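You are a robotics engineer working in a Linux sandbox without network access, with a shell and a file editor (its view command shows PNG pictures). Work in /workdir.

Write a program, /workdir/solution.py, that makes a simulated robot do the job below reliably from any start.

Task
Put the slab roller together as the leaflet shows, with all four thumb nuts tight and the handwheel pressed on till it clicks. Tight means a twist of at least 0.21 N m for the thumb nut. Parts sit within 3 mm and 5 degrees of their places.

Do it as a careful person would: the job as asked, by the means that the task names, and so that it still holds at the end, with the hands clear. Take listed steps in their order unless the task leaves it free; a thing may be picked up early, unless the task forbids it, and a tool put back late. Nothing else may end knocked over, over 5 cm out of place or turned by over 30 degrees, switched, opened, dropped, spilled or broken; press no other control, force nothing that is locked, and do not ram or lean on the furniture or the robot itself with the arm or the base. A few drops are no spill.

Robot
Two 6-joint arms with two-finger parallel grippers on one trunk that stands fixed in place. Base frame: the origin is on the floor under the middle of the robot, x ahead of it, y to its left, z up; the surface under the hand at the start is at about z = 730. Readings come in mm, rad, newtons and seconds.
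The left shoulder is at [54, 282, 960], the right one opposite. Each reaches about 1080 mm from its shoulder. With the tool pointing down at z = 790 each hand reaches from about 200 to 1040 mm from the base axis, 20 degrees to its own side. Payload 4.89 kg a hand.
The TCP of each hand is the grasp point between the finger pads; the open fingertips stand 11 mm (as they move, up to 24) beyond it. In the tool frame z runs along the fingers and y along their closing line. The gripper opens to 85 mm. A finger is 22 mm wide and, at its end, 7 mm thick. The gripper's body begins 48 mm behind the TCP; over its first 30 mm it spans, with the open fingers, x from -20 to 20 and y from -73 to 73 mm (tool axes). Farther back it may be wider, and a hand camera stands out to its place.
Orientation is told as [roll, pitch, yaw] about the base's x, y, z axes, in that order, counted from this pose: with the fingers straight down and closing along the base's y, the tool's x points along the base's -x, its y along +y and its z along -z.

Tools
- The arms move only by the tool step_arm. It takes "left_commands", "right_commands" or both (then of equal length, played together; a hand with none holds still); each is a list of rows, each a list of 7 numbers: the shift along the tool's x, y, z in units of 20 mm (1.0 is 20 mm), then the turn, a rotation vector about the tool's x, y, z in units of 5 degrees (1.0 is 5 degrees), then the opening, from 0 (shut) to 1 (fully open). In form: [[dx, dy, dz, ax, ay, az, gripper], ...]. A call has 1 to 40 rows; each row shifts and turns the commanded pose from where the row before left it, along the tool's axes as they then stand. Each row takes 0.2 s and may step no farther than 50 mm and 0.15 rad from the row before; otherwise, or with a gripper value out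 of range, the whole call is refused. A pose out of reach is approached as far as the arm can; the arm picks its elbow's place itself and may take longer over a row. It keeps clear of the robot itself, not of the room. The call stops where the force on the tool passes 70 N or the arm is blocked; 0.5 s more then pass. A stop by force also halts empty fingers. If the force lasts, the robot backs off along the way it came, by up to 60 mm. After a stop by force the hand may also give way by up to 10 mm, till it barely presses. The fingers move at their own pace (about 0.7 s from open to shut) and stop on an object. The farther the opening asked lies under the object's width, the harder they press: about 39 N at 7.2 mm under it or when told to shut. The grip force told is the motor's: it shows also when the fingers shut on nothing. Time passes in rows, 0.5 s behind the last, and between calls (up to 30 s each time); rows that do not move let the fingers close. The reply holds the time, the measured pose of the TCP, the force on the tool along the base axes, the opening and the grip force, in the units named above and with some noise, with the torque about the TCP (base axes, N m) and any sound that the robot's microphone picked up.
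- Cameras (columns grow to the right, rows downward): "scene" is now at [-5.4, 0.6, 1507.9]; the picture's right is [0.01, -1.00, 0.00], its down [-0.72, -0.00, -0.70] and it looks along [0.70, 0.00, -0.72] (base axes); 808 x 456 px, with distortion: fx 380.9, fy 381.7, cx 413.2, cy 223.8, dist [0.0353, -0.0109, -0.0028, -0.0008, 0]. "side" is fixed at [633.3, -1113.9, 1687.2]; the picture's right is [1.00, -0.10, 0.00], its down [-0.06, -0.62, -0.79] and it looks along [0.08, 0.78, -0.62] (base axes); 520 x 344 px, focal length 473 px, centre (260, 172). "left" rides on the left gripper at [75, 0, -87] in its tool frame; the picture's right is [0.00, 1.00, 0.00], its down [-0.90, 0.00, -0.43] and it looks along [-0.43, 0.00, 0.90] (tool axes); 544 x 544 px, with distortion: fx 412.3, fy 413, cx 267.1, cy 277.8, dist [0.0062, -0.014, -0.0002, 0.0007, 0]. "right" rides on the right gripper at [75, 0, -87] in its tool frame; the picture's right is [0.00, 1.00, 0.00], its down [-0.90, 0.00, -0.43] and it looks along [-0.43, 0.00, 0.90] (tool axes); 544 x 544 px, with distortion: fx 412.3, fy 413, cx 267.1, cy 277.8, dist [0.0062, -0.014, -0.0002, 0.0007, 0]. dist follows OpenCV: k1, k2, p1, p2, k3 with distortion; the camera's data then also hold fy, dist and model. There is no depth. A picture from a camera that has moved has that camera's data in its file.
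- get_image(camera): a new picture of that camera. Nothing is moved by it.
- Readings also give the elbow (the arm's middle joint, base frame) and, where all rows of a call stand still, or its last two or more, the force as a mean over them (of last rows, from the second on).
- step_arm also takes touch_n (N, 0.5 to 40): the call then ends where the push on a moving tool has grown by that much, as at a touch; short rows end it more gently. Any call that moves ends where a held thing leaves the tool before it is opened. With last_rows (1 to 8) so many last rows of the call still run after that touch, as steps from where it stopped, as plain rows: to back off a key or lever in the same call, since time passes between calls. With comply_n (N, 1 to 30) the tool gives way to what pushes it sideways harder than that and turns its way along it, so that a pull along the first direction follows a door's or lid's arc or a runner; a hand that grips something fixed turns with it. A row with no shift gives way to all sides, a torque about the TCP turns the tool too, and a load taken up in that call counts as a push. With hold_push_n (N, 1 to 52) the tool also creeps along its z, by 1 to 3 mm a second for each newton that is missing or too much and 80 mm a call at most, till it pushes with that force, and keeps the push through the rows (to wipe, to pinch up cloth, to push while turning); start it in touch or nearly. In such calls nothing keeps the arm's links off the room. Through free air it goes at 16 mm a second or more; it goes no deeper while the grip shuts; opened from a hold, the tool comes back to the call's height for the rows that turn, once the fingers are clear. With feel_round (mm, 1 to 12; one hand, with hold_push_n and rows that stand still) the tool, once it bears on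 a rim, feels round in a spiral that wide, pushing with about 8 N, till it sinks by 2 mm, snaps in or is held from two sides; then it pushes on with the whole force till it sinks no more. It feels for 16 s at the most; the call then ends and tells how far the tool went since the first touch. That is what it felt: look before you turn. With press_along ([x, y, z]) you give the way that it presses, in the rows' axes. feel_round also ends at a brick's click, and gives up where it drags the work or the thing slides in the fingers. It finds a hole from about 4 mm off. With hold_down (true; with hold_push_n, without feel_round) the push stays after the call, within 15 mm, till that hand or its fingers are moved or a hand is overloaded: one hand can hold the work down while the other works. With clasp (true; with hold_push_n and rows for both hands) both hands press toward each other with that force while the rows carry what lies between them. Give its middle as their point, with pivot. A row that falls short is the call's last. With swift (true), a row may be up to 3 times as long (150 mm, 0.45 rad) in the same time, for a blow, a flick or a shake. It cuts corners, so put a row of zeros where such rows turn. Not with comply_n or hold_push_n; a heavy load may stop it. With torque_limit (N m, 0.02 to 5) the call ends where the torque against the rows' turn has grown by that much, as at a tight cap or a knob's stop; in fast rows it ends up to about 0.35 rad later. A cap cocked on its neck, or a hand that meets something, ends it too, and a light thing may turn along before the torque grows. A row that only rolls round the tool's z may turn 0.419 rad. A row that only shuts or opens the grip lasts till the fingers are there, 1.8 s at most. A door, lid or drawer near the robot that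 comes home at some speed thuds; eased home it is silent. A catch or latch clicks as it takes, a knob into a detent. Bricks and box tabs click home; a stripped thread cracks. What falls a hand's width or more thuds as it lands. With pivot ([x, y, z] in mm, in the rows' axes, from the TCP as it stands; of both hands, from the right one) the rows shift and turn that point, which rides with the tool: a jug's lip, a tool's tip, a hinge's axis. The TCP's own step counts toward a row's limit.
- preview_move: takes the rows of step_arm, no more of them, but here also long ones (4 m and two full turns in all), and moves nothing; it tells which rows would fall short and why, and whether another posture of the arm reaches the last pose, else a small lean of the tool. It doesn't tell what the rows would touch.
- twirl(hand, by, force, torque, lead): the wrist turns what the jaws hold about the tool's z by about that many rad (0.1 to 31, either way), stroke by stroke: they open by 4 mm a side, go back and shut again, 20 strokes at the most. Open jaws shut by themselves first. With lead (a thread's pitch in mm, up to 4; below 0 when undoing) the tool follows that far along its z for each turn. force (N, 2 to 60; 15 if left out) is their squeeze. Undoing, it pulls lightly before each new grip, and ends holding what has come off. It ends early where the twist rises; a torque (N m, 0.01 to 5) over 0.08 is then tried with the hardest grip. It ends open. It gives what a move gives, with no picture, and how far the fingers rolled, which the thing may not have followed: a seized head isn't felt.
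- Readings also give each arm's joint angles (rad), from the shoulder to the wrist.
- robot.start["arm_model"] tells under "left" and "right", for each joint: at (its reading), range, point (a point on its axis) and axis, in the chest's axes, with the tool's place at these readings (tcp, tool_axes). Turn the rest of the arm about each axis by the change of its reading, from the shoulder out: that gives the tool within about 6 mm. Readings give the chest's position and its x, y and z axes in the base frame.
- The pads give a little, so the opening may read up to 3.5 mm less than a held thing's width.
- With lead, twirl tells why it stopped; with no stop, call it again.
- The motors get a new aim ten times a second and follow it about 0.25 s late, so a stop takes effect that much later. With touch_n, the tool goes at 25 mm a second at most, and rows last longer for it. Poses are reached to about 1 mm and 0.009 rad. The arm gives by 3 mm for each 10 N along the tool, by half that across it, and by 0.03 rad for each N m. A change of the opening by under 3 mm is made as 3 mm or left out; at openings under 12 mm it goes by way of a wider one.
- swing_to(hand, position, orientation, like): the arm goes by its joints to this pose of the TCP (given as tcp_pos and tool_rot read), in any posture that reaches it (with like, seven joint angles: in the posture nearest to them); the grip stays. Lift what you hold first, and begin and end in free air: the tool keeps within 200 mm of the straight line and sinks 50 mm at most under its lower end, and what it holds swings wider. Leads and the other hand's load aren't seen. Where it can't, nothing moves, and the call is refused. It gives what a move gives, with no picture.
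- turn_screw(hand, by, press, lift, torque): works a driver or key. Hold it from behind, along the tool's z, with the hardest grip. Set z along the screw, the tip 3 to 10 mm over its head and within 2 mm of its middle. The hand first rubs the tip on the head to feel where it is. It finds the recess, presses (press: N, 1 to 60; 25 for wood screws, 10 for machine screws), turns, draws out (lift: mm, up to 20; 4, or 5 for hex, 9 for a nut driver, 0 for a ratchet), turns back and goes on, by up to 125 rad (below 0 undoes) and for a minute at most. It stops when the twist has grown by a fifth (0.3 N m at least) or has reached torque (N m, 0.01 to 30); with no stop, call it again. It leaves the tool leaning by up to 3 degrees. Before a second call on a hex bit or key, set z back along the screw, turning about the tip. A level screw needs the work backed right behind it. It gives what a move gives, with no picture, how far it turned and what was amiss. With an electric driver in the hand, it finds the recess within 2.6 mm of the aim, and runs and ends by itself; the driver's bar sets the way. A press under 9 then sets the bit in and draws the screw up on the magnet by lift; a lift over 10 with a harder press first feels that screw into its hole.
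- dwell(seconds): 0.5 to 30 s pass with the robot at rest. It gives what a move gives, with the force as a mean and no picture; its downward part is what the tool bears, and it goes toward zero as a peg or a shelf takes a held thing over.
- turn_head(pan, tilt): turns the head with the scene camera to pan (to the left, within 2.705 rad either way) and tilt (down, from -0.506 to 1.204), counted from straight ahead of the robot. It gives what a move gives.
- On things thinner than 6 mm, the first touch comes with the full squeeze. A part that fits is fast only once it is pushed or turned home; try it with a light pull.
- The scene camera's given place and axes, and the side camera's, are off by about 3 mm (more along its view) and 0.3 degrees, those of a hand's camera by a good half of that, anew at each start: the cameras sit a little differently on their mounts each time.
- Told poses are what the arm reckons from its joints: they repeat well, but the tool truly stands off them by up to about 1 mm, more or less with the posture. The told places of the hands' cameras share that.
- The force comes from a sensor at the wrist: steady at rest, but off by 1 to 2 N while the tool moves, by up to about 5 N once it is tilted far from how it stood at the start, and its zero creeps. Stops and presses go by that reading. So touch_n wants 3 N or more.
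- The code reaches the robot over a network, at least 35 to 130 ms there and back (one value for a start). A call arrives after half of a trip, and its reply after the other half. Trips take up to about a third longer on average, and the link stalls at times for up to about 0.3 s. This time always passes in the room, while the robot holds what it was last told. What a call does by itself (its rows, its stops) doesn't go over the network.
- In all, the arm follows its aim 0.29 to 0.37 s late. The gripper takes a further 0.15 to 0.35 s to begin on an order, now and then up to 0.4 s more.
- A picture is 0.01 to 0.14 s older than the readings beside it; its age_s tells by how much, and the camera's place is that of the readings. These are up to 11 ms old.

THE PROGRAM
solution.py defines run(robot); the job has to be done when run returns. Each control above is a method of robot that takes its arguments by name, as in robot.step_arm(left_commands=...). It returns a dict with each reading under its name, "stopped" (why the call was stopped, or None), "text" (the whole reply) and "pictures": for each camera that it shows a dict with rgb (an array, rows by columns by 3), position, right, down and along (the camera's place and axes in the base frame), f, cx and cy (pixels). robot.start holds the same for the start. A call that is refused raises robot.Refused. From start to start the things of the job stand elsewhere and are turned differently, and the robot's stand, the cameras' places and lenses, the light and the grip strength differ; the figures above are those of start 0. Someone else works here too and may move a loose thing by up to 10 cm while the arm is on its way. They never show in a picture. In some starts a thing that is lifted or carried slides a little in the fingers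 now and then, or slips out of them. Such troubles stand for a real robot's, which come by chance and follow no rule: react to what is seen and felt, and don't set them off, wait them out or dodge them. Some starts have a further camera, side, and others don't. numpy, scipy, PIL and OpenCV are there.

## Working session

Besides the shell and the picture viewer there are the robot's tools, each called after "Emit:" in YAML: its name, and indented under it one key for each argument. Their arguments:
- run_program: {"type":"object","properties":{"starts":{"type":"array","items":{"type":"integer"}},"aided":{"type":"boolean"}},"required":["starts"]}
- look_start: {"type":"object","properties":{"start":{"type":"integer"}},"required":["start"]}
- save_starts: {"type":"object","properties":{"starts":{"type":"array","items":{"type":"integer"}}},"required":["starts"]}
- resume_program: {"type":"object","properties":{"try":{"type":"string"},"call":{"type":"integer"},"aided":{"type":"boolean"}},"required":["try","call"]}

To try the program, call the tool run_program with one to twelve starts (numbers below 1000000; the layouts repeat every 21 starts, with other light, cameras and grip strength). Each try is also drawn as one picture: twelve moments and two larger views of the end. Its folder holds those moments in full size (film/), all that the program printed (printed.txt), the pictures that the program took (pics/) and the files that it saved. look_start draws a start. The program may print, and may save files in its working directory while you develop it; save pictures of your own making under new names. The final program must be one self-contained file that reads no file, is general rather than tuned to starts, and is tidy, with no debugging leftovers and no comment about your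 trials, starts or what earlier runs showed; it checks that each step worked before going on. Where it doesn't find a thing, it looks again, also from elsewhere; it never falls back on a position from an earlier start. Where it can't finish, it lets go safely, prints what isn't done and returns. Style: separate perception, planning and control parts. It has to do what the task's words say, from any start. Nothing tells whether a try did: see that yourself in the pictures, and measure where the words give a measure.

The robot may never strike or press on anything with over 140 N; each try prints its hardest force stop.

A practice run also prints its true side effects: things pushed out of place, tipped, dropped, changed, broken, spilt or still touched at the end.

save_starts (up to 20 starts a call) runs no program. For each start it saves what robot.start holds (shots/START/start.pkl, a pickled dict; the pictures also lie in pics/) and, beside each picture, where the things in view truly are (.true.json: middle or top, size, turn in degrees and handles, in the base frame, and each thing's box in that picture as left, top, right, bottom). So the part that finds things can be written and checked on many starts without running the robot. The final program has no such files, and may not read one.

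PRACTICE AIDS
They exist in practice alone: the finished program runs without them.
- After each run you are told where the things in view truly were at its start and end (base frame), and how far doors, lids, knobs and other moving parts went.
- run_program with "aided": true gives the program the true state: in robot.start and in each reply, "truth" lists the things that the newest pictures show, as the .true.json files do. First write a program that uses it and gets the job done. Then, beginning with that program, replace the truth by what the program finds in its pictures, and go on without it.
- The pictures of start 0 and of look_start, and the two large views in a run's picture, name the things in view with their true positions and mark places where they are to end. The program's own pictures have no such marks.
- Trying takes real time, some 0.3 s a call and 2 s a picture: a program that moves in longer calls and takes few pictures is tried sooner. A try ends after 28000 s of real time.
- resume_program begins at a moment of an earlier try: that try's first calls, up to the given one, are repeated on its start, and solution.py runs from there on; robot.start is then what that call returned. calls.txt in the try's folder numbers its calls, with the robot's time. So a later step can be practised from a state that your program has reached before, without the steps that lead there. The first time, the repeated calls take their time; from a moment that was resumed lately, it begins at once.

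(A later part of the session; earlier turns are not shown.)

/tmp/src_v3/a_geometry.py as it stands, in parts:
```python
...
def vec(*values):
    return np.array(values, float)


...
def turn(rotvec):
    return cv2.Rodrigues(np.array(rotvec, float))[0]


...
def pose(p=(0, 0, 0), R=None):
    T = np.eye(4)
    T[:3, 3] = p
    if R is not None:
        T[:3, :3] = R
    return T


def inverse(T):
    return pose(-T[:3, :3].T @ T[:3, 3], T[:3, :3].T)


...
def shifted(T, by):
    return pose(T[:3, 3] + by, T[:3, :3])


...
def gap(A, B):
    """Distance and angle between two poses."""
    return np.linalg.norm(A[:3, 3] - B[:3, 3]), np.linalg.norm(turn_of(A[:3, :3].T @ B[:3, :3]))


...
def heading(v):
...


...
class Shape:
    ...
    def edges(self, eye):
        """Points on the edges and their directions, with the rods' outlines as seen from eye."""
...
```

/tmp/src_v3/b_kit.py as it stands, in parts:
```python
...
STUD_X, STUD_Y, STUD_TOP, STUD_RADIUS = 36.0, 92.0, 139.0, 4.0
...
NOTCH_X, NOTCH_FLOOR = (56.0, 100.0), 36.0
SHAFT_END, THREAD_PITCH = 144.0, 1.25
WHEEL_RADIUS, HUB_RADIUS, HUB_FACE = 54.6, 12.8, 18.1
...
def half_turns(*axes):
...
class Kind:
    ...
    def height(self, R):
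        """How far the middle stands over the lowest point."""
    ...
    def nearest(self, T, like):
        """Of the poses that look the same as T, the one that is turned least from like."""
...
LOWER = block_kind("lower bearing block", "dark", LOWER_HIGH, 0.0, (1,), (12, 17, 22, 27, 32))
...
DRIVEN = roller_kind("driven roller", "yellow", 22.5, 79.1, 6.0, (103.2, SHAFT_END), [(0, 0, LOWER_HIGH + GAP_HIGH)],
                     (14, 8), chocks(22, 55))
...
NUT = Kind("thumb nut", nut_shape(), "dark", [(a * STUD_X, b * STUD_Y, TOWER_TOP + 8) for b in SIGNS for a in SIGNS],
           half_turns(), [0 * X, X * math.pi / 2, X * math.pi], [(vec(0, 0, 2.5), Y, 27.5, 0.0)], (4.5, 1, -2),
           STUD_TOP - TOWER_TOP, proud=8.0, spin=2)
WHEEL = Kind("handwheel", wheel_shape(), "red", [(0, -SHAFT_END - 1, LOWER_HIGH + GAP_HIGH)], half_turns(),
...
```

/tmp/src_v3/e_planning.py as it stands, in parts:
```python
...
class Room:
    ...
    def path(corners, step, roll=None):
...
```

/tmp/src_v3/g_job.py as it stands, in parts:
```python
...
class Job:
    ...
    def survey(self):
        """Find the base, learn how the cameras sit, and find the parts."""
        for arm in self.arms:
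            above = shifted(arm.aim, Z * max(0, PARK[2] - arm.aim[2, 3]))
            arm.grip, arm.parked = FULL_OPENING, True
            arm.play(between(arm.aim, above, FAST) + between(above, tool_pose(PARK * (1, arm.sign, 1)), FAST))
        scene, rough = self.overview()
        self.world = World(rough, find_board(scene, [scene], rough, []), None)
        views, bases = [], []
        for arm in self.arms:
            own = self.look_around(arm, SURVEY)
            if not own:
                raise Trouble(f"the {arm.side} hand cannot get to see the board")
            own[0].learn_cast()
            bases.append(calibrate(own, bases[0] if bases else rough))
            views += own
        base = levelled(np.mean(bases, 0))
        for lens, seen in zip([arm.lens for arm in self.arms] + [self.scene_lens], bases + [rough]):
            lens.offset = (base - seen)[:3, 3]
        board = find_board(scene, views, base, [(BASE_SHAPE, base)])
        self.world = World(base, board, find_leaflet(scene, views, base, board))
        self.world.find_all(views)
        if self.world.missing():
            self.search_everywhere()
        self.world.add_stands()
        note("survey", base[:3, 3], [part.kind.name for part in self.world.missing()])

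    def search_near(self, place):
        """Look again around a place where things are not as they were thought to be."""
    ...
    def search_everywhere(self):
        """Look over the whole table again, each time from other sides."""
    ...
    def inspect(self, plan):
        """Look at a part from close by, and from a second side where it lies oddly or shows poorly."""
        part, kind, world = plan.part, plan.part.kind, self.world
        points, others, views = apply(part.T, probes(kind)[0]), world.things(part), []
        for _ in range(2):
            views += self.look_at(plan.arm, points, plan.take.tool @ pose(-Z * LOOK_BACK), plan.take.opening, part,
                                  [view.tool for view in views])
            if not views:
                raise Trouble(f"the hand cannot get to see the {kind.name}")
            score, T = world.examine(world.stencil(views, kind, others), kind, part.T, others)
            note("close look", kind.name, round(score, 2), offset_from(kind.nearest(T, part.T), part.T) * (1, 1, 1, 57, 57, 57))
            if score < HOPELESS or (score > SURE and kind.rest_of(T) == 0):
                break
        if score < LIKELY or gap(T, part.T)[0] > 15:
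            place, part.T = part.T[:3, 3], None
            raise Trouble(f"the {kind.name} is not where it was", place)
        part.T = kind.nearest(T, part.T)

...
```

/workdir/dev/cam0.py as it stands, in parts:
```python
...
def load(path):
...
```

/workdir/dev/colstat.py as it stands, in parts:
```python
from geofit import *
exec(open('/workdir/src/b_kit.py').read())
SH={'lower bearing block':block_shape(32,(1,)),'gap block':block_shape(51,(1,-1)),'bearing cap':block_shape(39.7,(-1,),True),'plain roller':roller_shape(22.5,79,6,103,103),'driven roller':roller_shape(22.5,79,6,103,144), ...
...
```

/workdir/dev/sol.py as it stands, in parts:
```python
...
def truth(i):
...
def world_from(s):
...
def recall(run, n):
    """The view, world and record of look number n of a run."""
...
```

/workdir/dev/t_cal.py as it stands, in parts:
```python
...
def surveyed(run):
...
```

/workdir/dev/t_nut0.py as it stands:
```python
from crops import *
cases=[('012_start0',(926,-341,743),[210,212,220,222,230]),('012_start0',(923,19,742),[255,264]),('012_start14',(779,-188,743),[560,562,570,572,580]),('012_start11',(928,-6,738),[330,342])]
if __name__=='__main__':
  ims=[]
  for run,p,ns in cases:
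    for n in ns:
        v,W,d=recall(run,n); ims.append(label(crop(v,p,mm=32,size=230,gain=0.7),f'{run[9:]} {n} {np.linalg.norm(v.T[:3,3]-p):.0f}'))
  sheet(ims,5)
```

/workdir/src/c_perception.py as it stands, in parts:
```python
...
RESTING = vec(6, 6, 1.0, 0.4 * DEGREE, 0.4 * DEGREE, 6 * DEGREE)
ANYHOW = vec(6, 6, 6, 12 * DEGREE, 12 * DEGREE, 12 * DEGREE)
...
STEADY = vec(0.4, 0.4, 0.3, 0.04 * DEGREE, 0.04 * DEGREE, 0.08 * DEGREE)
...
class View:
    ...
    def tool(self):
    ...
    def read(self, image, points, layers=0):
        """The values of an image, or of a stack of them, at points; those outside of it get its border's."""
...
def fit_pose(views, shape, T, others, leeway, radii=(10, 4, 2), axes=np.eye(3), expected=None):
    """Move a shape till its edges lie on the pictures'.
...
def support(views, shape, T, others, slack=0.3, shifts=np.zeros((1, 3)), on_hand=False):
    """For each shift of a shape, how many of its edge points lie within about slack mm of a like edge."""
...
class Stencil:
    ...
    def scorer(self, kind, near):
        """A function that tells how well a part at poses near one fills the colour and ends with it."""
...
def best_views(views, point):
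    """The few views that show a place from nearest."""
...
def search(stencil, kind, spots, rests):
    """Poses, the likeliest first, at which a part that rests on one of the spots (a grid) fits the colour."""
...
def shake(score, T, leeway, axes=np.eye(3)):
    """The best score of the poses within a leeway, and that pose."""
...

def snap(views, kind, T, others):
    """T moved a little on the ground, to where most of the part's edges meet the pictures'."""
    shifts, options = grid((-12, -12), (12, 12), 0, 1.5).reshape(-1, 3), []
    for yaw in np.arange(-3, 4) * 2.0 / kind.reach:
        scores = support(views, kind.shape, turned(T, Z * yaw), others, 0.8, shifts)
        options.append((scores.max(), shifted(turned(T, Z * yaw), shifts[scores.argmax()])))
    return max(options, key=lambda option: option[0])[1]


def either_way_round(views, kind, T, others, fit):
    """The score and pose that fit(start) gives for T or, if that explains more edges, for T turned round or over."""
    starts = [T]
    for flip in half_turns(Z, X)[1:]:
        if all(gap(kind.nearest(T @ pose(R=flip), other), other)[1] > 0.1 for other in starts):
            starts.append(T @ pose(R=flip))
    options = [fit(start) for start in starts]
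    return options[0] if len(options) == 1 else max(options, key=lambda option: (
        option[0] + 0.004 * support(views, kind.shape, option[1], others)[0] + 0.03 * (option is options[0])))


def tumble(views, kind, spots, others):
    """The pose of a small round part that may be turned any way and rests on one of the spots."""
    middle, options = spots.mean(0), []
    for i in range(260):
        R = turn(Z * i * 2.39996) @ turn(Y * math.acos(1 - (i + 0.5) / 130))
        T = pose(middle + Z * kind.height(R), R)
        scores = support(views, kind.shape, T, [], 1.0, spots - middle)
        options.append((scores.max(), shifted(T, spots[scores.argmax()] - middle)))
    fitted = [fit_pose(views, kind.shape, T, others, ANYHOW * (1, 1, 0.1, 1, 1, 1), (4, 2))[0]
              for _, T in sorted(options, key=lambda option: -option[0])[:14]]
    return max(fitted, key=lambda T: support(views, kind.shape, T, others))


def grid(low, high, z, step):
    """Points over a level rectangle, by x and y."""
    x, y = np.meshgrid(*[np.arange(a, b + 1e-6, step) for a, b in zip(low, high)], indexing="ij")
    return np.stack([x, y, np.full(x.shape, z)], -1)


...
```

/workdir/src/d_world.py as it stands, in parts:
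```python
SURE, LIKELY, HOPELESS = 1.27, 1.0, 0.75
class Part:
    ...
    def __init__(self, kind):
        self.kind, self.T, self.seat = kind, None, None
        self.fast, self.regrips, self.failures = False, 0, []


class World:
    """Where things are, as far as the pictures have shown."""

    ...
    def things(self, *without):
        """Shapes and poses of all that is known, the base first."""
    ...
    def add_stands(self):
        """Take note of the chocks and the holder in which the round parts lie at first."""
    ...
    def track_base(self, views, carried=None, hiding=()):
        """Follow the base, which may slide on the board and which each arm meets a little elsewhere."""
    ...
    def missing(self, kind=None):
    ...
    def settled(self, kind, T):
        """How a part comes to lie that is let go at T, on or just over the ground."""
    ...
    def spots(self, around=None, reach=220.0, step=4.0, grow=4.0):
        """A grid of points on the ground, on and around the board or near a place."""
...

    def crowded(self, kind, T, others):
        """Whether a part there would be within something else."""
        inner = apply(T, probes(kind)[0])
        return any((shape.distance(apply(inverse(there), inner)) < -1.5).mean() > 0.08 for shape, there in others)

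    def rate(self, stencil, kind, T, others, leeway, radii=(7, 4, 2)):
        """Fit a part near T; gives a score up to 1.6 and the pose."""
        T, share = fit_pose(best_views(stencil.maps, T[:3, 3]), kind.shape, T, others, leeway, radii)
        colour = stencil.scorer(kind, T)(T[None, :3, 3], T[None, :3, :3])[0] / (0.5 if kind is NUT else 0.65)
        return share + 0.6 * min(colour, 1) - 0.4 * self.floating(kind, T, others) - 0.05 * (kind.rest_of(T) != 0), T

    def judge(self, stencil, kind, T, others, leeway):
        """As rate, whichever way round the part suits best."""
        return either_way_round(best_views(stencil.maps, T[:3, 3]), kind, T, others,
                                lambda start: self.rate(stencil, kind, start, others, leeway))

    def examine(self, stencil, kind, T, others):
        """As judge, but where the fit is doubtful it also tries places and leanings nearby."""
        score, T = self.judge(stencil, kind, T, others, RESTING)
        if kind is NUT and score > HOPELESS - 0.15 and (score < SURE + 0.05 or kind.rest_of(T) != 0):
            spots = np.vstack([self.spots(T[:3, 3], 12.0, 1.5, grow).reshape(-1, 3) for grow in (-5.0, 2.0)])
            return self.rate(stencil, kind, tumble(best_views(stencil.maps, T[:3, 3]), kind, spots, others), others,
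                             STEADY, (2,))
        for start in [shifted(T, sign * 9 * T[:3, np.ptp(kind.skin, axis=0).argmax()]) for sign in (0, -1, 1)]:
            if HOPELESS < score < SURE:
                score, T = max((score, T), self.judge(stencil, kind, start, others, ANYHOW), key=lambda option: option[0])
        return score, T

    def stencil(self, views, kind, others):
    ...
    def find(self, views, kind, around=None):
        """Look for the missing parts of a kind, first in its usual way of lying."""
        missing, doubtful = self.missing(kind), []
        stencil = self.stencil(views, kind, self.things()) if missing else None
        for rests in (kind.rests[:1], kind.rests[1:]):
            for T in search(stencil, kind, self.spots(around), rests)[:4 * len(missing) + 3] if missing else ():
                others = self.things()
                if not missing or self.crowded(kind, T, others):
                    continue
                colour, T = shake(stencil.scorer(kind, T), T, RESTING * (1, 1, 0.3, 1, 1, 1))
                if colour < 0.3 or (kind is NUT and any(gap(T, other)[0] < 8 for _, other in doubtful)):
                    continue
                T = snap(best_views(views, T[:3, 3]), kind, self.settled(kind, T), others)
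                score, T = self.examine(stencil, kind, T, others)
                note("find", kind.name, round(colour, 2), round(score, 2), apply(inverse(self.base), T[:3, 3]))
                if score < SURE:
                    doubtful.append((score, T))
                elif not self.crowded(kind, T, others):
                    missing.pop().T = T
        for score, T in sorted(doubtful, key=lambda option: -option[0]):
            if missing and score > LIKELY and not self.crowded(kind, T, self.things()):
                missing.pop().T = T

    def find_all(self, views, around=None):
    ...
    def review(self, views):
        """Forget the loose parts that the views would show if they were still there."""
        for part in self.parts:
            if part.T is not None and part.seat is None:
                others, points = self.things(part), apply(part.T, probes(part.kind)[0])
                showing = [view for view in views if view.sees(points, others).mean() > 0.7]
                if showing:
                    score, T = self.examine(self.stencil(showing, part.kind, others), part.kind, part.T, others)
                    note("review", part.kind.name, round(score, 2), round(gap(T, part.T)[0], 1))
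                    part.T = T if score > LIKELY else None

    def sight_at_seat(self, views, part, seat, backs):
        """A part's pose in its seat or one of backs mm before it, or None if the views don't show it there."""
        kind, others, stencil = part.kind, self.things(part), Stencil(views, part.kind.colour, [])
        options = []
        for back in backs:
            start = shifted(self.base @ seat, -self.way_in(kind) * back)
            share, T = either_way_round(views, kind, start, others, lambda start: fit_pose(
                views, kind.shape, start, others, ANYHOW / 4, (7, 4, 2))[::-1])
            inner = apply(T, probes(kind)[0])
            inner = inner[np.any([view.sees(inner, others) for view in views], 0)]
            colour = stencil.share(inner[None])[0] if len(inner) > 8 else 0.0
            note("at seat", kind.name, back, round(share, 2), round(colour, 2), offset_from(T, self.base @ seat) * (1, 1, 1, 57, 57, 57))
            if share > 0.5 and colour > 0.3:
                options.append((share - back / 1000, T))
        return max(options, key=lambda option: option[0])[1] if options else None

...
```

```bash
cd /workdir/dev; cat > /tmp/t2.py <<'EOF'
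import sys; sys.path.insert(0,'/workdir/dev')
from t_cal import *
import t_cal
run=sys.argv[1]; kind=KINDS[sys.argv[2]]
V,base,bases=surveyed(run); views=V['left']+V['right']
s=pickle.load(open(sorted(glob.glob(f'/workdir/runs/{run}/state*.pkl'))[0],'rb'))
W=World(base,s['board'],None); W.find_all(views); print(s['board'])
tr,b=truth(int(run.split('start')[1])%21); print([(T[:3,3]-base[:3,3],heading(T[:3,0])) for k,T,t in tr if k is kind])
for p in W.parts:
    if p.kind is kind: p.T=None
others=W.things(); st=W.stencil(views,kind,others)
for T in search(st,kind,W.spots(),kind.rests[:1])[:8]:
    c,S=shake(st.scorer(kind,T),T,RESTING*(1,1,0.3,1,1,1)); N=snap(best_views(views,S[:3,3]),kind,W.settled(kind,S),others)
    print((T[:3,3]-base[:3,3]).round(),round(c,2),(S[:3,3]-base[:3,3]).round(1),round(heading(S[:3,0]),2),(N[:3,3]-base[:3,3]).round(1),round(heading(N[:3,0]),2),round(W.examine(st,kind,S,others)[0],2),round(W.examine(st,kind,N,others)[0],2))
EOF
python /tmp/t2.py 012_start14 "lower bearing block"
```

```text
[[-194.24 -427.26]
 [ 154.01  444.74]]
[(array([-192.  ,  156.18,    2.39]), 1.4311699866353502), (array([ 25.  , 160.18,   2.39]), 0.0)]
[ 26. 159.   2.] 0.74 [ 27.4 159.6   2.2] -0.01 [ 24.4 159.6   2.1] -0.01 1.54 1.54
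[-198.  155.  -10.] 0.3 [-194.6  150.1   -9.9] 1.45 [-191.6  151.6   -9.8] 1.41 1.2 1.19
[-202. -253.  -10.] 0.27 [-205.5 -250.    -9.9] 1.6 [-202.5 -248.5   -9.9] 1.6 0.68 0.32
[-78. 455. -10.] 0.24 [-72.5 461.6  -9.9] 0.07 [-80.  449.6 -10. ] 0.04 0.09 0.05
[-206.   75.  -10.] 0.27 [-205.8   72.8  -10. ] 1.38 [-207.3   81.8   -9.9] 1.3 0.12 0.17
[-238. -241.  -10.] 0.23 [-234.7 -235.4   -9.9] 1.6 [-225.7 -244.4  -10. ] 1.56 0.53 0.26
[-234.  -65.  -10.] 0.33 [-233.8  -74.6   -9.9] 1.58 [-233.8  -85.1   -9.9] 1.58 0.71 0.68
[-230.  -41.  -10.] 0.31 [-233.5  -40.5  -10.1] 1.58 [-235.   -45.    -9.9] 1.58 0.63 0.64
```

```bash
cd /workdir; python - <<'EOF'
import re
p='/workdir/src/c_perception.py'; s=open(p).read()
a=s.index('def snap('); b=s.index('def either_way_round(')
s=s[:a]+s[b:]
a=s.index('def tumble('); b=s.index('def grid(')
s=s[:a]+'''def likeliest(views, kind, turns, spots, others):
    """For each of the turns, the pose on one of the spots that explains most edges; the best come first."""
    middle, options = spots.mean(0), []
    for R in turns:
        T = pose(middle + Z * kind.height(R), R)
        scores = support(views, kind.shape, T, others, 1.0, spots - middle)
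        options.append((scores.max(), shifted(T, spots[scores.argmax()] - middle)))
    return [T for _, T in sorted(options, key=lambda option: -option[0])]


def tumble(views, kind, spots, others):
    """The pose of a small round part that may be turned any way and rests on one of the spots."""
    turns = [turn(Z * i * 2.39996) @ turn(Y * math.acos(1 - (i + 0.5) / 130)) for i in range(260)]
    fitted = [fit_pose(views, kind.shape, T, others, ANYHOW * (1, 1, 0.1, 1, 1, 1), (4, 2))[0]
              for T in likeliest(views, kind, turns, spots, [])[:14]]
    return max(fitted, key=lambda T: support(views, kind.shape, T, others))


'''+s[b:]
open(p,'w').write(s)
p='/workdir/src/d_world.py'; s=open(p).read()
s=s.replace('''                T = snap(best_views(views, T[:3, 3]), kind, self.settled(kind, T), others)
''','''                turns = [turn(Z * step * 2 / kind.reach) @ T[:3, :3] for step in range(-3, 4)]
                T = likeliest(best_views(views, T[:3, 3]), kind, turns, self.spots_under(T), others)[0]
''')
s=s.replace('''            spots = np.vstack([self.spots(T[:3, 3], 12.0, 1.5, grow).reshape(-1, 3) for grow in (-5.0, 2.0)])
            return self.rate(stencil, kind, tumble(best_views(stencil.maps, T[:3, 3]), kind, spots, others), others,
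                             STEADY, (2,))
''','''            T = tumble(best_views(stencil.maps, T[:3, 3]), kind, self.spots_under(T), others)
            return self.rate(stencil, kind, T, others, STEADY, (2,))
''')
s=s.replace('''    def crowded(''','''    def spots_under(self, T):
        """Points on the ground close to a pose; by an edge, both on it and below it."""
        return np.unique(np.vstack([self.spots(T[:3, 3], 12.0, 1.5, grow).reshape(-1, 3) for grow in (-5, 2)]), axis=0)

    def crowded(''')
open(p,'w').write(s)
EOF
cd dev; (python t_survey.py 013_start21 013_start31 013_start32 012_start0 012_start11 > /tmp/a.txt 2>&1 &) ; python t_survey.py 013_start33 013_start35 013_start36 012_start12 012_start14; sleep 25; cat /tmp/a.txt
```

```text
013_start33 8s missing []
    thumb nut [1004.2 -249.8  739.4] [0. 0. 1.] off 80.6 ang 0 tilt 0
013_start35 22s missing []
    lower bearing block [416.8 168.5 757.8] [-0.    0.03 -1.  ] off 0.9 ang 177 tilt 0
    plain roller [ 460.  -246.8  766. ] [0. 0. 1.] off 2.3 ang 0 tilt 90
    driven roller [ 534.8 -240.2  765.5] [-0.03  0.03  1.  ] off 6.5 ang 2 tilt 90
    thumb nut [ 780.5 -189.4  742.2] [ 1.   -0.01  0.  ] off 2.2 ang 0 tilt 90
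    thumb nut [ 776.9 -276.4  740.8] [0.74 0.06 0.67] off 3.4 ang 3 tilt 49
    thumb nut [ 673.8 -302.   749.4] [ 0. -0.  1.] off 104.0 ang 49 tilt 49
    thumb nut [801.3   5.1 737.3] [ 0. -0.  1.] off 2.4 ang 0 tilt 0
    feed roller [463.2 385.2 756.8] [-0.    0.01  1.  ] off 2.7 ang 1 tilt 90
    feed roller [525.  385.8 756.6] [-0.    0.01  1.  ] off 2.3 ang 1 tilt 90
    guard bar [ 602.  -255.8  746.7] [ 0. -0.  1.] off 2.5 ang 0 tilt 0
013_start36 12s missing []
    thumb nut [ 829.6 -366.4  742.8] [ 0.88  0.48 -0.01] off 0.7 ang 29 tilt 90
    thumb nut [ 749.5 -360.   749.7] [ 0. -0.  1.] off 80.0 ang 89 tilt 90
012_start12 7s missing []
    thumb nut [1005.2 -249.5  738.7] [ 0. -0.  1.] off 80.4 ang 0 tilt 0
012_start14 19s missing []
    thumb nut [ 774.3 -275.3  741.5] [0.75 0.08 0.66] off 0.6 ang 4 tilt 49
    thumb nut [ 778.4 -188.6  742.7] [ 1.  0. -0.] off 0.9 ang 0 tilt 90
    thumb nut [ 672.2 -301.1  749.7] [0. 0. 1.] off 105.4 ang 49 tilt 49
013_start21 17s missing []
    thumb nut [ 929.1 -342.1  743. ] [ 1.    0.01 -0.02] off 137.2 ang 90 tilt 0
    thumb nut [919.5  21.8 744.9] [-0.97 -0.01 -0.26] off 5.4 ang 161 tilt 57
013_start31 14s missing []
    thumb nut [825.7   4.7 745.6] [-0.9  -0.11 -0.42] off 4.5 ang 164 tilt 51
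    thumb nut [ 844.2 -398.2  738.4] [-0.01  0.01 -1.  ] off 128.9 ang 178 tilt 0
013_start32 10s missing []
    thumb nut [ 924.4 -304.2  743.5] [ 0.79 -0.61 -0.02] off 1.0 ang 38 tilt 90
    thumb nut [ 812.9 -243.7  749.3] [0. 0. 1.] off 73.1 ang 0 tilt 0
012_start0 14s missing []
    thumb nut [ 929.  -342.7  743.1] [ 1.   -0.01 -0.  ] off 137.3 ang 90 tilt 0
    thumb nut [922.9  18.3 742.2] [ 0.83 -0.11  0.54] off 0.8 ang 6 tilt 57
012_start11 10s missing []
    thumb nut [ 929.  -308.3  743.9] [-0.79  0.62 -0.01] off 6.0 ang 141 tilt 90
    thumb nut [ 812.7 -244.2  750.1] [ 0. -0.  1.] off 73.6 ang 0 tilt 0
```

```bash
cd /workdir/dev; cat > t_flip.py <<'EOF'
from t_cal import *
import re
for run in sys.argv[1:]:
    L=open(f'/workdir/runs/{run}/log.txt').read().splitlines(); n=0; frm=None; seen=set()
    for l in L:
        if l.startswith('#'): n=int(l.split()[0][1:])
        m=re.match(r'PLAN .* from \[(.*)\]',l)
        if m: frm=vec(*map(float,m.group(1).split()))
        m=re.match(r'\s+(close look|at seat) (lower bearing block|driven roller|bearing cap|handwheel)',l)
        if not m or n in seen: continue
        seen.add(n); kind=KINDS[m.group(2)]
        try: v,W,d=recall(run,n)
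        except Exception as e: continue
        ps=[p for p in W.parts if p.kind is kind and p.T is not None]
        part=min(ps,key=lambda p:np.linalg.norm(p.T[:3,3]-v.tool[:3,3])); others=W.things(part); out=[]
        T0=part.T
        if m.group(1)=='at seat':
            W.track_base([v]); T0=min((W.base@s for s in kind.seats),key=lambda T:np.linalg.norm(T[:3,3]-v.tool[:3,3]))
        st=W.stencil([v],kind,others); starts=[T0]
        for flip in half_turns(Z,X)[1:]:
            if all(gap(kind.nearest(T0@pose(R=flip),o),o)[1]>0.1 for o in starts): starts.append(T0@pose(R=flip))
        for S in starts:
            if m.group(1)=='at seat': T,sc=fit_pose([v],kind.shape,S,others,ANYHOW/4,(7,4,2))
            else: sc,T=W.rate(st,kind,S,others,RESTING)
            out.append((sc,support([v],kind.shape,T,others)[0]))
        tot=[a+0.004*b for a,b in out]
        print(run[4:],n,m.group(1)[:5],kind.name[:6],' '.join('%.2f/%.0f'%o for o in out),'margin %.2f'%(tot[0]-max(tot[1:])),'up',T0[2,2].round(1), '<<<' if tot[0]-max(tot[1:])<0.05 else '')
EOF
(python t_flip.py 013_start21 013_start31 013_start32 012_start0 012_start11 > /tmp/a.txt 2>&1 &) ; python t_flip.py 013_start33 013_start35 013_start36 012_start12 012_start14 | awk '{print}' > /tmp/b.txt; sleep 15; cat /tmp/a.txt /tmp/b.txt | wc -l;  cat /tmp/a.txt /tmp/b.txt | grep "<<<"; for k in lower driven bearin handwh; do for w in close "at se"; do echo $k $w $(cat /tmp/a.txt /tmp/b.txt | grep "$w $k" | sed 's/.*margin //; s/ up.*//' | sort -n | tr '\n' ' '); done; done
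```

```text
173
start21 36 at se lower  0.86/45 0.88/45 margin -0.02 up 1.0 <<<
start21 56 at se lower  0.84/28 0.83/41 margin -0.04 up 1.0 <<<
start21 143 at se driven 0.93/81 0.94/69 margin 0.05 up 1.0 <<<
start31 49 close lower  1.49/67 1.55/76 margin -0.09 up -1.0 <<<
start31 66 at se lower  0.79/27 0.79/26 margin 0.01 up 1.0 <<<
start31 137 at se driven 0.93/76 0.92/71 margin 0.04 up 1.0 <<<
start31 166 at se bearin 0.71/51 0.74/45 margin -0.01 up 1.0 <<<
start32 50 at se lower  0.79/41 0.78/37 margin 0.02 up 1.0 <<<
start32 110 close lower  1.37/62 1.42/64 margin -0.05 up -1.0 <<<
start32 131 at se lower  0.86/46 0.85/44 margin 0.02 up 1.0 <<<
start32 540 at se handwh 0.79/97 0.77/91 margin 0.04 up 1.0 <<<
start0 32 at se lower  0.89/42 0.88/40 margin 0.02 up 1.0 <<<
start0 50 at se lower  0.79/29 0.76/29 margin 0.03 up 1.0 <<<
start11 36 at se lower  0.83/36 0.82/35 margin 0.01 up 1.0 <<<
start11 56 at se lower  0.80/34 0.80/35 margin -0.00 up 1.0 <<<
start11 150 at se bearin 0.88/51 0.85/50 margin 0.03 up 1.0 <<<
start11 168 at se bearin 0.87/53 0.85/55 margin 0.01 up 1.0 <<<
start33 20 close lower  0.95/5 1.23/73 margin -0.56 up 1.0 <<<
start33 38 at se lower  0.84/47 0.86/51 margin -0.04 up 1.0 <<<
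start33 58 at se lower  0.76/48 0.82/50 margin -0.07 up 1.0 <<<
start33 150 at se bearin 0.82/43 0.80/45 margin 0.02 up 1.0 <<<
start35 19 close lower  1.31/69 1.32/68 margin 0.00 up 1.0 <<<
start35 38 at se lower  0.81/40 0.88/42 margin -0.07 up 1.0 <<<
start35 60 at se lower  0.77/37 0.80/35 margin -0.03 up 1.0 <<<
start35 114 close driven 1.47/75 1.44/73 margin 0.03 up 1.0 <<<
start35 164 at se bearin 0.83/52 0.82/47 margin 0.03 up 1.0 <<<
start36 50 at se lower  0.77/34 0.73/36 margin 0.03 up 1.0 <<<
start36 109 close driven 1.52/63 1.52/54 margin 0.03 up 1.0 <<<
start36 123 at se driven 0.88/72 0.96/77 margin -0.10 up 1.0 <<<
start36 157 at se bearin 0.85/56 0.82/51 margin 0.05 up 1.0 <<<
start36 407 at se handwh 0.45/-4 0.43/17 margin -0.06 up 1.0 <<<
start36 412 at se handwh 0.24/-78 0.22/-78 margin 0.02 up 1.0 <<<
start36 439 at se handwh 0.20/-77 0.23/-75 margin -0.03 up 1.0 <<<
start36 465 at se handwh 0.23/-71 0.26/-71 margin -0.03 up 1.0 <<<
start36 491 at se handwh 0.31/-27 0.50/5 margin -0.32 up 1.0 <<<
start36 512 at se handwh 0.42/-7 0.51/17 margin -0.18 up 1.0 <<<
start36 517 at se handwh 0.43/-15 0.59/23 margin -0.31 up 1.0 <<<
start36 542 at se handwh 0.40/-32 0.49/15 margin -0.27 up 1.0 <<<
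start36 547 at se handwh 0.21/-73 0.23/-76 margin -0.01 up 1.0 <<<
start36 572 at se handwh 0.42/19 0.47/11 margin -0.02 up 1.0 <<<
start12 49 at se lower  0.74/42 0.80/43 margin -0.06 up 1.0 <<<
start12 67 close lower  1.44/74 1.43/70 margin 0.02 up -0.0 <<<
start12 119 close lower  1.30/77 1.30/69 margin 0.03 up 0.0 <<<
start12 121 close lower  1.41/41 1.41/46 margin -0.01 up 0.0 <<<
start12 151 close lower  1.37/35 1.43/38 margin -0.07 up 0.0 <<<
start12 179 close lower  1.30/78 1.33/69 margin 0.01 up 0.0 <<<
start12 181 close lower  1.37/42 1.41/45 margin -0.05 up 0.0 <<<
start12 209 close lower  1.29/56 1.27/48 margin 0.05 up 0.0 <<<
start12 211 close lower  1.39/37 1.41/41 margin -0.04 up 0.0 <<<
start12 224 close lower  1.20/74 1.19/65 margin 0.04 up -0.0 <<<
start12 241 close lower  1.38/48 1.41/48 margin -0.03 up -0.0 <<<
start12 254 close lower  1.21/41 1.20/33 margin 0.04 up -0.0 <<<
start14 65 at se lower  0.25/-34 0.39/-10 margin -0.24 up 1.0 <<<
start14 115 at se lower  0.31/-22 0.38/-12 margin -0.11 up 1.0 <<<
start14 135 at se lower  0.20/-24 0.23/-24 margin -0.03 up 1.0 <<<
start14 182 at se lower  0.34/-39 0.42/-13 margin -0.19 up 1.0 <<<
start14 224 at se lower  0.26/-39 0.24/-37 margin 0.01 up 1.0 <<<
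start14 263 at se lower  0.84/39 0.81/39 margin 0.04 up 1.0 <<<
start14 309 close lower  0.36/-21 0.40/-17 margin -0.05 up 1.0 <<<
start14 314 at se lower  0.00/0 0.00/0 margin 0.00 up 1.0 <<<
start14 332 close lower  1.08/23 1.11/19 margin -0.01 up -1.0 <<<
start14 456 at se bearin 0.74/43 0.69/44 margin 0.05 up 1.0 <<<
lower close -0.56 -0.09 -0.07 -0.05 -0.05 -0.05 -0.04 -0.03 -0.01 -0.01 0.00 0.01 0.02 0.03 0.04 0.04 0.05 0.05 0.05 0.06 0.06 0.06 0.06 0.07 0.07 0.07 0.07 0.08 0.08 0.08 0.08 0.09 0.09 0.09 0.09 0.09 0.09 0.09 0.10 0.10 0.10 0.10 0.10 0.10 0.10 0.11 0.11 0.12 0.12 0.12 0.13 0.13 0.13 0.14 0.14 0.14 0.14 0.16 0.18 0.19 0.20 0.20
lower at se -0.24 -0.19 -0.11 -0.07 -0.07 -0.06 -0.04 -0.04 -0.03 -0.03 -0.02 -0.00 0.00 0.01 0.01 0.01 0.02 0.02 0.02 0.03 0.03 0.04 0.07 0.07 0.13 0.15 0.17
driven close 0.03 0.03 0.08 0.09 0.09 0.11 0.11 0.17 0.18
driven at se -0.10 0.04 0.05 0.09 0.10 0.11 0.13 0.17 0.18
bearin close 0.35 0.36 0.36 0.37 0.37 0.38 0.39 0.39 0.39 0.39 0.39 0.39 0.40 0.40 0.40 0.41 0.43 0.44 0.49
bearin at se -0.01 0.01 0.02 0.03 0.03 0.05 0.05 0.06 0.06 0.07 0.07 0.08 0.09 0.09 0.09 0.09 0.11 0.11
handwh close 0.13 0.17 0.18 0.23 0.24 0.26 0.29 0.34 0.37 0.38
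handwh at se -0.32 -0.31 -0.27 -0.18 -0.06 -0.03 -0.03 -0.02 -0.01 0.02 0.04 0.08 0.11 0.11 0.15 0.15 0.19 0.22 0.24
```

```bash
cd /workdir/dev; cat > t_flip2.py <<'EOF'
from t_cal import *
import re
def report(tag,views,kind,T,others):
    starts=[T]
    for flip in half_turns(Z,X)[1:]:
        if all(gap(kind.nearest(T@pose(R=flip),o),o)[1]>0.1 for o in starts): starts.append(T@pose(R=flip))
    out=[]
    for slack in (0.1,0.3,0.7):
        s=[support(views,kind.shape,S,others,slack)[0] for S in starts]; out.append(s[0]-max(s[1:]))
    print(tag,kind.name[:6],'d',*['%.1f'%o for o in out],'up',T[2,2].round(1),flush=True)
for run in sys.argv[1:]:
    V,base,bases=surveyed(run); views=V['left']+V['right']; tr,b=truth(int(run.split('start')[1])%21)
    s=pickle.load(open(sorted(glob.glob(f'/workdir/runs/{run}/state*.pkl'))[0],'rb')); W=world_from(s)
    for kind,T,t in tr:
        if kind in (LOWER,DRIVEN):
            others=[o for o in W.things() if gap(o[1],T)[0]>15 or o[0] is not kind.shape]; bv=best_views(views,T[:3,3])
            F,sh=fit_pose(bv,kind.shape,T,others,RESTING,(7,4,2)); report(f'{run[4:]} 0 survey',bv,kind,F,others)
    L=open(f'/workdir/runs/{run}/log.txt').read().splitlines(); n=0; seen=set()
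    for l in L:
        if l.startswith('#'): n=int(l.split()[0][1:])
        m=re.match(r'\s+(close look|at seat) (lower bearing block|driven roller)',l)
        if not m or n in seen: continue
        seen.add(n); kind=KINDS[m.group(2)]
        try: v,W,d=recall(run,n)
        except Exception as e: continue
        ps=[p for p in W.parts if p.kind is kind and p.T is not None]
        part=min(ps,key=lambda p:np.linalg.norm(p.T[:3,3]-v.tool[:3,3])); others=W.things(part); T0=part.T
        if m.group(1)=='at seat':
            W.track_base([v]); T0=min((W.base@s for s in kind.seats),key=lambda T:np.linalg.norm(T[:3,3]-v.tool[:3,3]))
        T,sc=fit_pose([v],kind.shape,T0,others,ANYHOW/4 if m.group(1)=='at seat' else RESTING,(7,4,2))
        if sc>0.5: report(f'{run[4:]} {n} {m.group(1)[:5].replace(" ","")}',[v],kind,T,others)
EOF
(python t_flip2.py 013_start21 013_start31 013_start32 012_start0 012_start11 > /tmp/a.txt 2>&1 &) ; python t_flip2.py 013_start33 013_start35 013_start36 012_start12 012_start14 > /tmp/b.txt; sleep 15;  for k in lower driven; do for w in survey close atse; do for c in 6 7 8; do echo $k $w $(cat /tmp/a.txt /tmp/b.txt | grep "$w $k" | grep "up 1.0" | cut -d' ' -f$c | sort -n | tr '\n' ' '); done; done; done;  cat /tmp/a.txt /tmp/b.txt | grep -v "up 1.0"
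```

```text
lower survey d d d d d d d d d d d d d d d d d d d d
lower survey 1.7 11.6 12.0 12.0 14.6 15.5 17.3 17.7 18.0 18.4 18.9 20.7 21.4 22.6 27.1 27.5 28.3 29.7 30.1 33.2
lower survey 4.6 11.3 12.7 13.7 15.9 17.1 17.7 17.7 19.4 19.6 19.6 19.9 23.3 24.7 25.3 26.0 26.3 26.8 28.7 31.7
lower close d d d d d d d d d d d d d d d d d d d d d d d d d d d d d
lower close -1.8 -0.3 0.7 1.1 1.9 2.2 2.9 3.1 3.7 4.0 4.9 5.1 6.4 6.7 6.8 6.9 6.9 7.3 7.6 7.6 8.0 8.5 8.6 9.1 9.3 10.8 12.2 12.6 14.0
lower close -0.4 1.1 2.2 2.2 3.2 3.3 3.8 4.7 4.7 5.7 5.7 5.8 6.2 6.3 6.4 6.7 7.0 7.5 7.8 7.8 8.0 8.1 8.2 8.3 8.5 9.4 10.0 11.3 12.3
lower atse d d d d d d d d d d d d d d d d d d d d d
lower atse -3.4 -1.3 -1.0 -0.8 -0.4 -0.4 -0.2 0.2 0.4 1.1 1.2 1.5 1.8 2.0 2.6 2.9 2.9 3.3 3.7 13.0 13.4
lower atse -1.2 -0.7 -0.7 -0.2 -0.2 -0.0 0.1 0.1 0.3 0.3 0.7 0.7 1.3 2.0 2.2 2.2 2.5 2.5 3.4 13.2 13.8
driven survey 37.0 37.4 41.1 41.5 43.1 43.6 43.6 46.7 47.2 49.0
driven survey 47.8 48.0 50.3 50.4 51.4 53.9 54.4 54.7 56.4 60.5
driven survey 60.7 61.1 62.6 65.4 66.8 67.6 68.3 69.0 70.0 74.8
driven close 7.7 9.9 10.0 11.5 11.5 12.3 13.5 15.4 19.0
driven close 8.0 9.2 10.2 10.9 12.8 13.0 13.7 15.0 18.9
driven close 7.8 9.6 10.1 10.3 12.4 13.2 13.6 14.5 18.5
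driven atse -5.7 5.2 8.7 9.8 11.3 12.1 13.7 14.7 15.1
driven atse -5.6 4.8 10.0 10.7 11.4 11.6 14.3 15.6 16.2
driven atse -4.9 4.0 9.8 10.0 10.5 13.1 14.4 15.5 17.3
start31 49 close lower  d -9.7 -9.5 -9.2 up -1.0
start32 110 close lower  d -3.5 -3.4 -3.6 up -1.0
start12 52 close lower  d 11.4 9.6 8.0 up -1.0
start12 54 close lower  d 9.0 11.0 11.9 up -1.0
start12 67 close lower  d 1.9 4.1 6.1 up 0.0
start12 69 close lower  d 5.6 8.8 10.3 up 0.0
start12 89 close lower  d 5.3 7.4 8.7 up -0.0
start12 91 close lower  d 4.0 5.7 7.0 up -0.0
start12 104 close lower  d 5.9 7.7 8.8 up -0.0
start12 106 close lower  d 12.3 13.4 14.6 up -0.0
start12 119 close lower  d 7.7 8.6 9.1 up -0.0
start12 121 close lower  d -5.4 -3.5 0.4 up 0.0
start12 134 close lower  d 7.1 8.3 9.0 up -0.0
start12 136 close lower  d 16.0 18.1 19.0 up -0.0
start12 149 close lower  d 7.1 8.3 9.0 up -0.0
start12 151 close lower  d -3.0 -1.6 2.3 up 0.0
start12 164 close lower  d 10.6 10.0 9.6 up -0.0
start12 166 close lower  d 13.0 14.0 14.5 up -0.0
start12 179 close lower  d 8.2 8.8 9.2 up -0.0
start12 181 close lower  d -2.9 -1.7 2.4 up 0.0
start12 194 close lower  d 7.9 8.8 9.2 up -0.0
start12 196 close lower  d 13.8 14.9 15.0 up -0.0
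start12 209 close lower  d 5.3 7.4 8.7 up -0.0
start12 211 close lower  d -3.1 -1.6 2.2 up 0.0
start12 224 close lower  d 8.8 9.1 9.3 up -0.0
start12 226 close lower  d 8.6 11.7 13.2 up -0.0
start12 239 close lower  d 5.9 7.7 8.8 up -0.0
start12 241 close lower  d 0.5 1.7 4.4 up 0.0
start12 254 close lower  d 6.5 8.0 8.9 up -0.0
start12 256 close lower  d 13.6 15.2 16.3 up -0.0
start14 332 close lower  d 4.3 3.5 3.3 up -1.0
```

```bash
cd /workdir; python - <<'EOF'
import re
p='/workdir/src/c_perception.py'; s=open(p).read()
a=s.index('def either_way_round('); b=s.index('def likeliest(')
s=s[:a]+'''def fit_part(views, kind, T, others, leeway, radii=(7, 4, 2)):
    """As fit_pose, for a part; it is turned round or over where that clearly explains more edges."""
    T, share = fit_pose(views, kind.shape, T, others, leeway, radii)
    options = [T @ pose(R=flip) for flip in half_turns(X, Z)]
    scores = [support(views, kind.shape, option, others, 0.7)[0] for option in options]
    if max(scores) > scores[0] + 2.8:
        return fit_pose(views, kind.shape, options[np.argmax(scores)], others, leeway, radii)
    return T, share


'''+s[b:]
open(p,'w').write(s)
p='/workdir/src/d_world.py'; s=open(p).read()
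a=s.index('    def judge('); b=s.index('    def examine(')
s=s[:a]+s[b:]
s=s.replace('self.judge(','self.rate(').replace('As judge, but','As rate, but')
s=s.replace("T, share = fit_pose(best_views(stencil.maps, T[:3, 3]), kind.shape, T, others, leeway, radii)","T, share = fit_part(best_views(stencil.maps, T[:3, 3]), kind, T, others, leeway, radii)")
s=s.replace('''            share, T = either_way_round(views, kind, start, others, lambda start: fit_pose(
                views, kind.shape, start, others, ANYHOW / 4, (7, 4, 2))[::-1])
''','''            T, share = fit_part(views, kind, start, others, ANYHOW / 4)
''')
s=s.replace('''turns = [turn(Z * step * 2 / kind.reach) @ T[:3, :3] for step in range(-3, 4)]''','''turns = [turn(Z * step * 2.5 / kind.reach) @ half @ T[:3, :3]
                         for step in range(-2, 3) for half in half_turns(Z)]''')
open(p,'w').write(s)
EOF
cd dev; (python t_survey.py 013_start21 013_start31 013_start32 012_start0 012_start11 > /tmp/a.txt 2>&1 &) ; python t_survey.py 013_start33 013_start35 013_start36 012_start12 012_start14; sleep 25; cat /tmp/a.txt
```

```text
013_start33 9s missing []
    thumb nut [1004.2 -249.7  739.4] [0. 0. 1.] off 80.5 ang 0 tilt 0
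013_start35 22s missing []
    plain roller [ 460.  -246.8  766. ] [0. 0. 1.] off 2.2 ang 0 tilt 90
    thumb nut [ 780.5 -189.4  742.2] [ 1.   -0.01  0.  ] off 2.2 ang 0 tilt 90
    thumb nut [ 776.9 -276.5  740.7] [0.75 0.05 0.66] off 3.5 ang 3 tilt 49
    thumb nut [ 673.7 -301.9  749.4] [-0.  0.  1.] off 104.1 ang 49 tilt 49
    thumb nut [801.3   5.1 737.3] [0. 0. 1.] off 2.4 ang 0 tilt 0
    feed roller [463.2 385.2 756.8] [-0.    0.01  1.  ] off 2.7 ang 1 tilt 90
    feed roller [525.  385.7 756.5] [0. 0. 1.] off 2.3 ang 0 tilt 90
    guard bar [ 602.  -255.8  746.7] [ 0. -0.  1.] off 2.5 ang 0 tilt 0
013_start36 13s missing []
    thumb nut [ 829.6 -366.4  742.8] [ 0.88  0.48 -0.01] off 0.7 ang 28 tilt 90
    thumb nut [ 749.5 -360.   749.6] [ 0. -0.  1.] off 80.0 ang 89 tilt 90
012_start12 10s missing []
    thumb nut [1005.2 -249.5  738.7] [ 0. -0.  1.] off 80.4 ang 0 tilt 0
012_start14 21s missing []
    thumb nut [ 774.1 -275.2  741.7] [0.75 0.08 0.66] off 0.4 ang 5 tilt 49
    thumb nut [ 778.3 -188.6  742.7] [ 1.    0.   -0.01] off 1.0 ang 1 tilt 90
    thumb nut [ 672.2 -301.1  749.7] [0. 0. 1.] off 105.4 ang 49 tilt 49
013_start21 18s missing []
    thumb nut [ 929.  -342.1  743.1] [ 1.    0.03 -0.02] off 137.1 ang 90 tilt 0
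    thumb nut [923.   18.9 741.5] [ 0.83 -0.12  0.54] off 0.5 ang 7 tilt 57
013_start31 13s missing []
    thumb nut [825.6   4.7 745.6] [-0.9  -0.11 -0.42] off 4.5 ang 164 tilt 51
    thumb nut [ 843.8 -397.9  734. ] [-0.  0.  1.] off 128.9 ang 0 tilt 0
013_start32 12s missing []
    thumb nut [ 924.4 -304.2  743.5] [ 0.79 -0.61 -0.02] off 1.0 ang 38 tilt 90
    thumb nut [ 812.9 -243.7  749.2] [0. 0. 1.] off 73.1 ang 0 tilt 0
012_start0 15s missing []
    thumb nut [ 929.  -342.7  743.1] [ 1.   -0.01 -0.  ] off 137.3 ang 90 tilt 0
    thumb nut [922.9  18.3 742.1] [ 0.83 -0.11  0.54] off 0.7 ang 7 tilt 57
012_start11 11s missing []
    thumb nut [ 929.  -308.3  743.9] [-0.79  0.62 -0.01] off 6.0 ang 141 tilt 90
    thumb nut [ 812.8 -244.2  750. ] [ 0. -0.  1.] off 73.6 ang 0 tilt 0
```

```bash
cd /workdir; python - <<'EOF'
p='/workdir/src/c_perception.py'; s=open(p).read()
s=s.replace('''    options = [T @ pose(R=flip) for flip in half_turns(X, Z)]
''','''    middle = pose(Z * KNURL_MIDDLE * (kind is NUT))
    options = [T @ middle @ pose(R=flip) @ inverse(middle) for flip in half_turns(X, Z)]
''')
open(p,'w').write(s)
p='/workdir/src/b_kit.py'; s=open(p).read()
s=s.replace("SHAFT_END, THREAD_PITCH = 144.0, 1.25","SHAFT_END, THREAD_PITCH, KNURL_MIDDLE = 144.0, 1.25, 2.5")
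s=s.replace("[(vec(0, 0, 2.5), Y, 27.5, 0.0)], (4.5, 1, -2),\n           STUD_TOP","[(Z * KNURL_MIDDLE, Y, 27.5, 0.0)], (4.5, 1, -2),\n           STUD_TOP")
open(p,'w').write(s)
EOF
cd dev; (python t_survey.py 013_start21 013_start31 > /tmp/a.txt 2>&1 &) ; python t_survey.py 013_start33  013_start36 ; sleep 10; cat /tmp/a.txt; cat t_nut1.py
```

```text
013_start33 9s missing []
    thumb nut [1004.2 -249.7  739.4] [0. 0. 1.] off 80.5 ang 0 tilt 0
013_start36 10s missing []
    thumb nut [ 829.6 -366.4  742.8] [ 0.88  0.48 -0.01] off 0.7 ang 28 tilt 90
    thumb nut [ 749.5 -360.   749.6] [ 0. -0.  1.] off 80.0 ang 89 tilt 90
from t_nut0 import *
ims=[]
for run,p,ns in cases:
    for group in [[n] for n in ns if n!=580]+[list(g) for g in zip(ns,ns[1:]) if 580 not in g]:
        R=[recall(run,n) for n in group]; V=[r[0] for r in R]; W=R[0][1]
        part=min([q for q in W.parts if q.kind is NUT and q.T is not None],key=lambda q:np.linalg.norm(q.T[:3,3]-p)); others=W.things(part)
        t0=time.time(); sc,T=W.examine(W.stencil(V,NUT,others),NUT,part.T,others)
        print(run,group,'%.2f'%sc,T[:3,3].round(1),T[:3,2].round(2),'%.1fs'%(time.time()-t0))
```

```bash
cd /workdir/dev; cat /tmp/a.txt; python t_nut1.py
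```

```text
013_start21 18s missing []
    thumb nut [ 929.  -342.1  743.1] [ 1.    0.03 -0.02] off 137.1 ang 90 tilt 0
    thumb nut [919.5  21.8 744.9] [-0.97 -0.01 -0.26] off 5.4 ang 161 tilt 57
013_start31 12s missing []
    thumb nut [825.6   4.7 745.6] [-0.9  -0.11 -0.42] off 4.5 ang 164 tilt 51
    thumb nut [ 844.1 -398.2  738.5] [-0.    0.01 -1.  ] off 128.8 ang 178 tilt 0
012_start0 [210] 1.36 [ 928.5 -342.   743.6] [ 1.   -0.02 -0.01] 0.9s
012_start0 [212] 1.42 [ 928.6 -341.1  744.1] [ 1.   -0.01 -0.01] 0.8s
012_start0 [220] 1.50 [ 929.1 -342.6  744.4] [ 1.   -0.02 -0.01] 0.8s
012_start0 [222] 1.41 [ 928.7 -342.2  743.6] [ 1.   -0.03 -0.01] 0.8s
012_start0 [230] 1.41 [ 928.8 -342.4  744.2] [ 1.   -0.02 -0.  ] 0.8s
012_start0 [210, 212] 1.42 [ 929.1 -342.1  743. ] [ 1.   -0.02 -0.01] 1.8s
012_start0 [212, 220] 1.42 [ 929.1 -342.1  743. ] [ 1.   -0.02 -0.01] 1.7s
012_start0 [220, 222] 1.48 [ 929.1 -342.2  743. ] [ 1.   -0.02 -0.01] 1.9s
012_start0 [222, 230] 1.41 [ 929.  -342.3  743.5] [ 1.   -0.02 -0.01] 1.9s
012_start0 [255] 1.22 [923.   18.4 742.5] [ 0.83 -0.11  0.55] 0.9s
012_start0 [264] 1.27 [922.4  18.7 742.4] [ 0.83 -0.12  0.54] 0.9s
012_start0 [255, 264] 1.20 [922.2  18.8 742.3] [ 0.84 -0.16  0.51] 1.9s
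012_start14 [560] 1.36 [ 776.3 -187.8  743.2] [ 1.    0.01 -0.02] 0.9s
012_start14 [562] 1.27 [ 777.2 -186.9  743.2] [ 1.    0.   -0.01] 0.9s
012_start14 [570] 1.29 [ 777.  -187.5  743.2] [ 1. -0. -0.] 0.9s
012_start14 [572] 1.21 [ 776.  -187.3  743.8] [ 0.99  0.02 -0.13] 0.9s
012_start14 [560, 562] 1.31 [ 777.7 -187.3  741.9] [ 1.    0.   -0.01] 1.8s
012_start14 [562, 570] 1.30 [ 777.5 -187.3  742.2] [ 1.   -0.   -0.01] 1.8s
012_start14 [570, 572] 1.29 [ 777.2 -187.4  742.7] [1. 0. 0.] 1.8s
012_start11 [330] 1.47 [928.6  -6.4 738.1] [0. 0. 1.] 0.1s
012_start11 [342] 1.47 [928.8  -6.7 738.2] [ 0. -0.  1.] 0.1s
012_start11 [330, 342] 1.44 [928.8  -6.5 738. ] [ 0. -0.  1.] 0.3s
```

```bash
cd /workdir; python - <<'EOF'
p='/workdir/src/d_world.py'; s=open(p).read()
s=s.replace('''        self.kind, self.T, self.seat = kind, None, None
        self.fast, self.regrips, self.failures = False, 0, []
''','''        self.kind, self.T, self.seat = kind, None, None
        self.sure, self.fast, self.regrips, self.failures = False, False, 0, []

    def seen(self, T, score):
        self.T, self.sure = T if score > LIKELY else None, score > SURE
''')
s=s.replace('''                elif not self.crowded(kind, T, others):
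                    missing.pop().T = T''','''                elif not self.crowded(kind, T, others):
                    missing.pop().seen(T, score)''')
s=s.replace('''            if missing and score > LIKELY and not self.crowded(kind, T, self.things()):
                missing.pop().T = T''','''            if missing and not self.crowded(kind, T, self.things()):
                missing.pop().seen(T, score)''')
s=s.replace("                    part.T = T if score > LIKELY else None\n","                    part.seen(T, score)\n")
open(p,'w').write(s)
p='/workdir/src/g_job.py'; s=open(p).read()
s=s.replace('''        if self.world.missing():
            self.search_everywhere()
        self.world.add_stands()''','''        for _ in range(2):
            if self.world.missing():
                self.search_everywhere()
            for part in self.world.parts:
                if part.T is not None and not part.sure and part.kind is not NUT:
                    self.search_near(part.T[:3, 3])
        self.world.add_stands()''')
open(p,'w').write(s)
EOF
python build.py dev
```

```text
2204 lines
```

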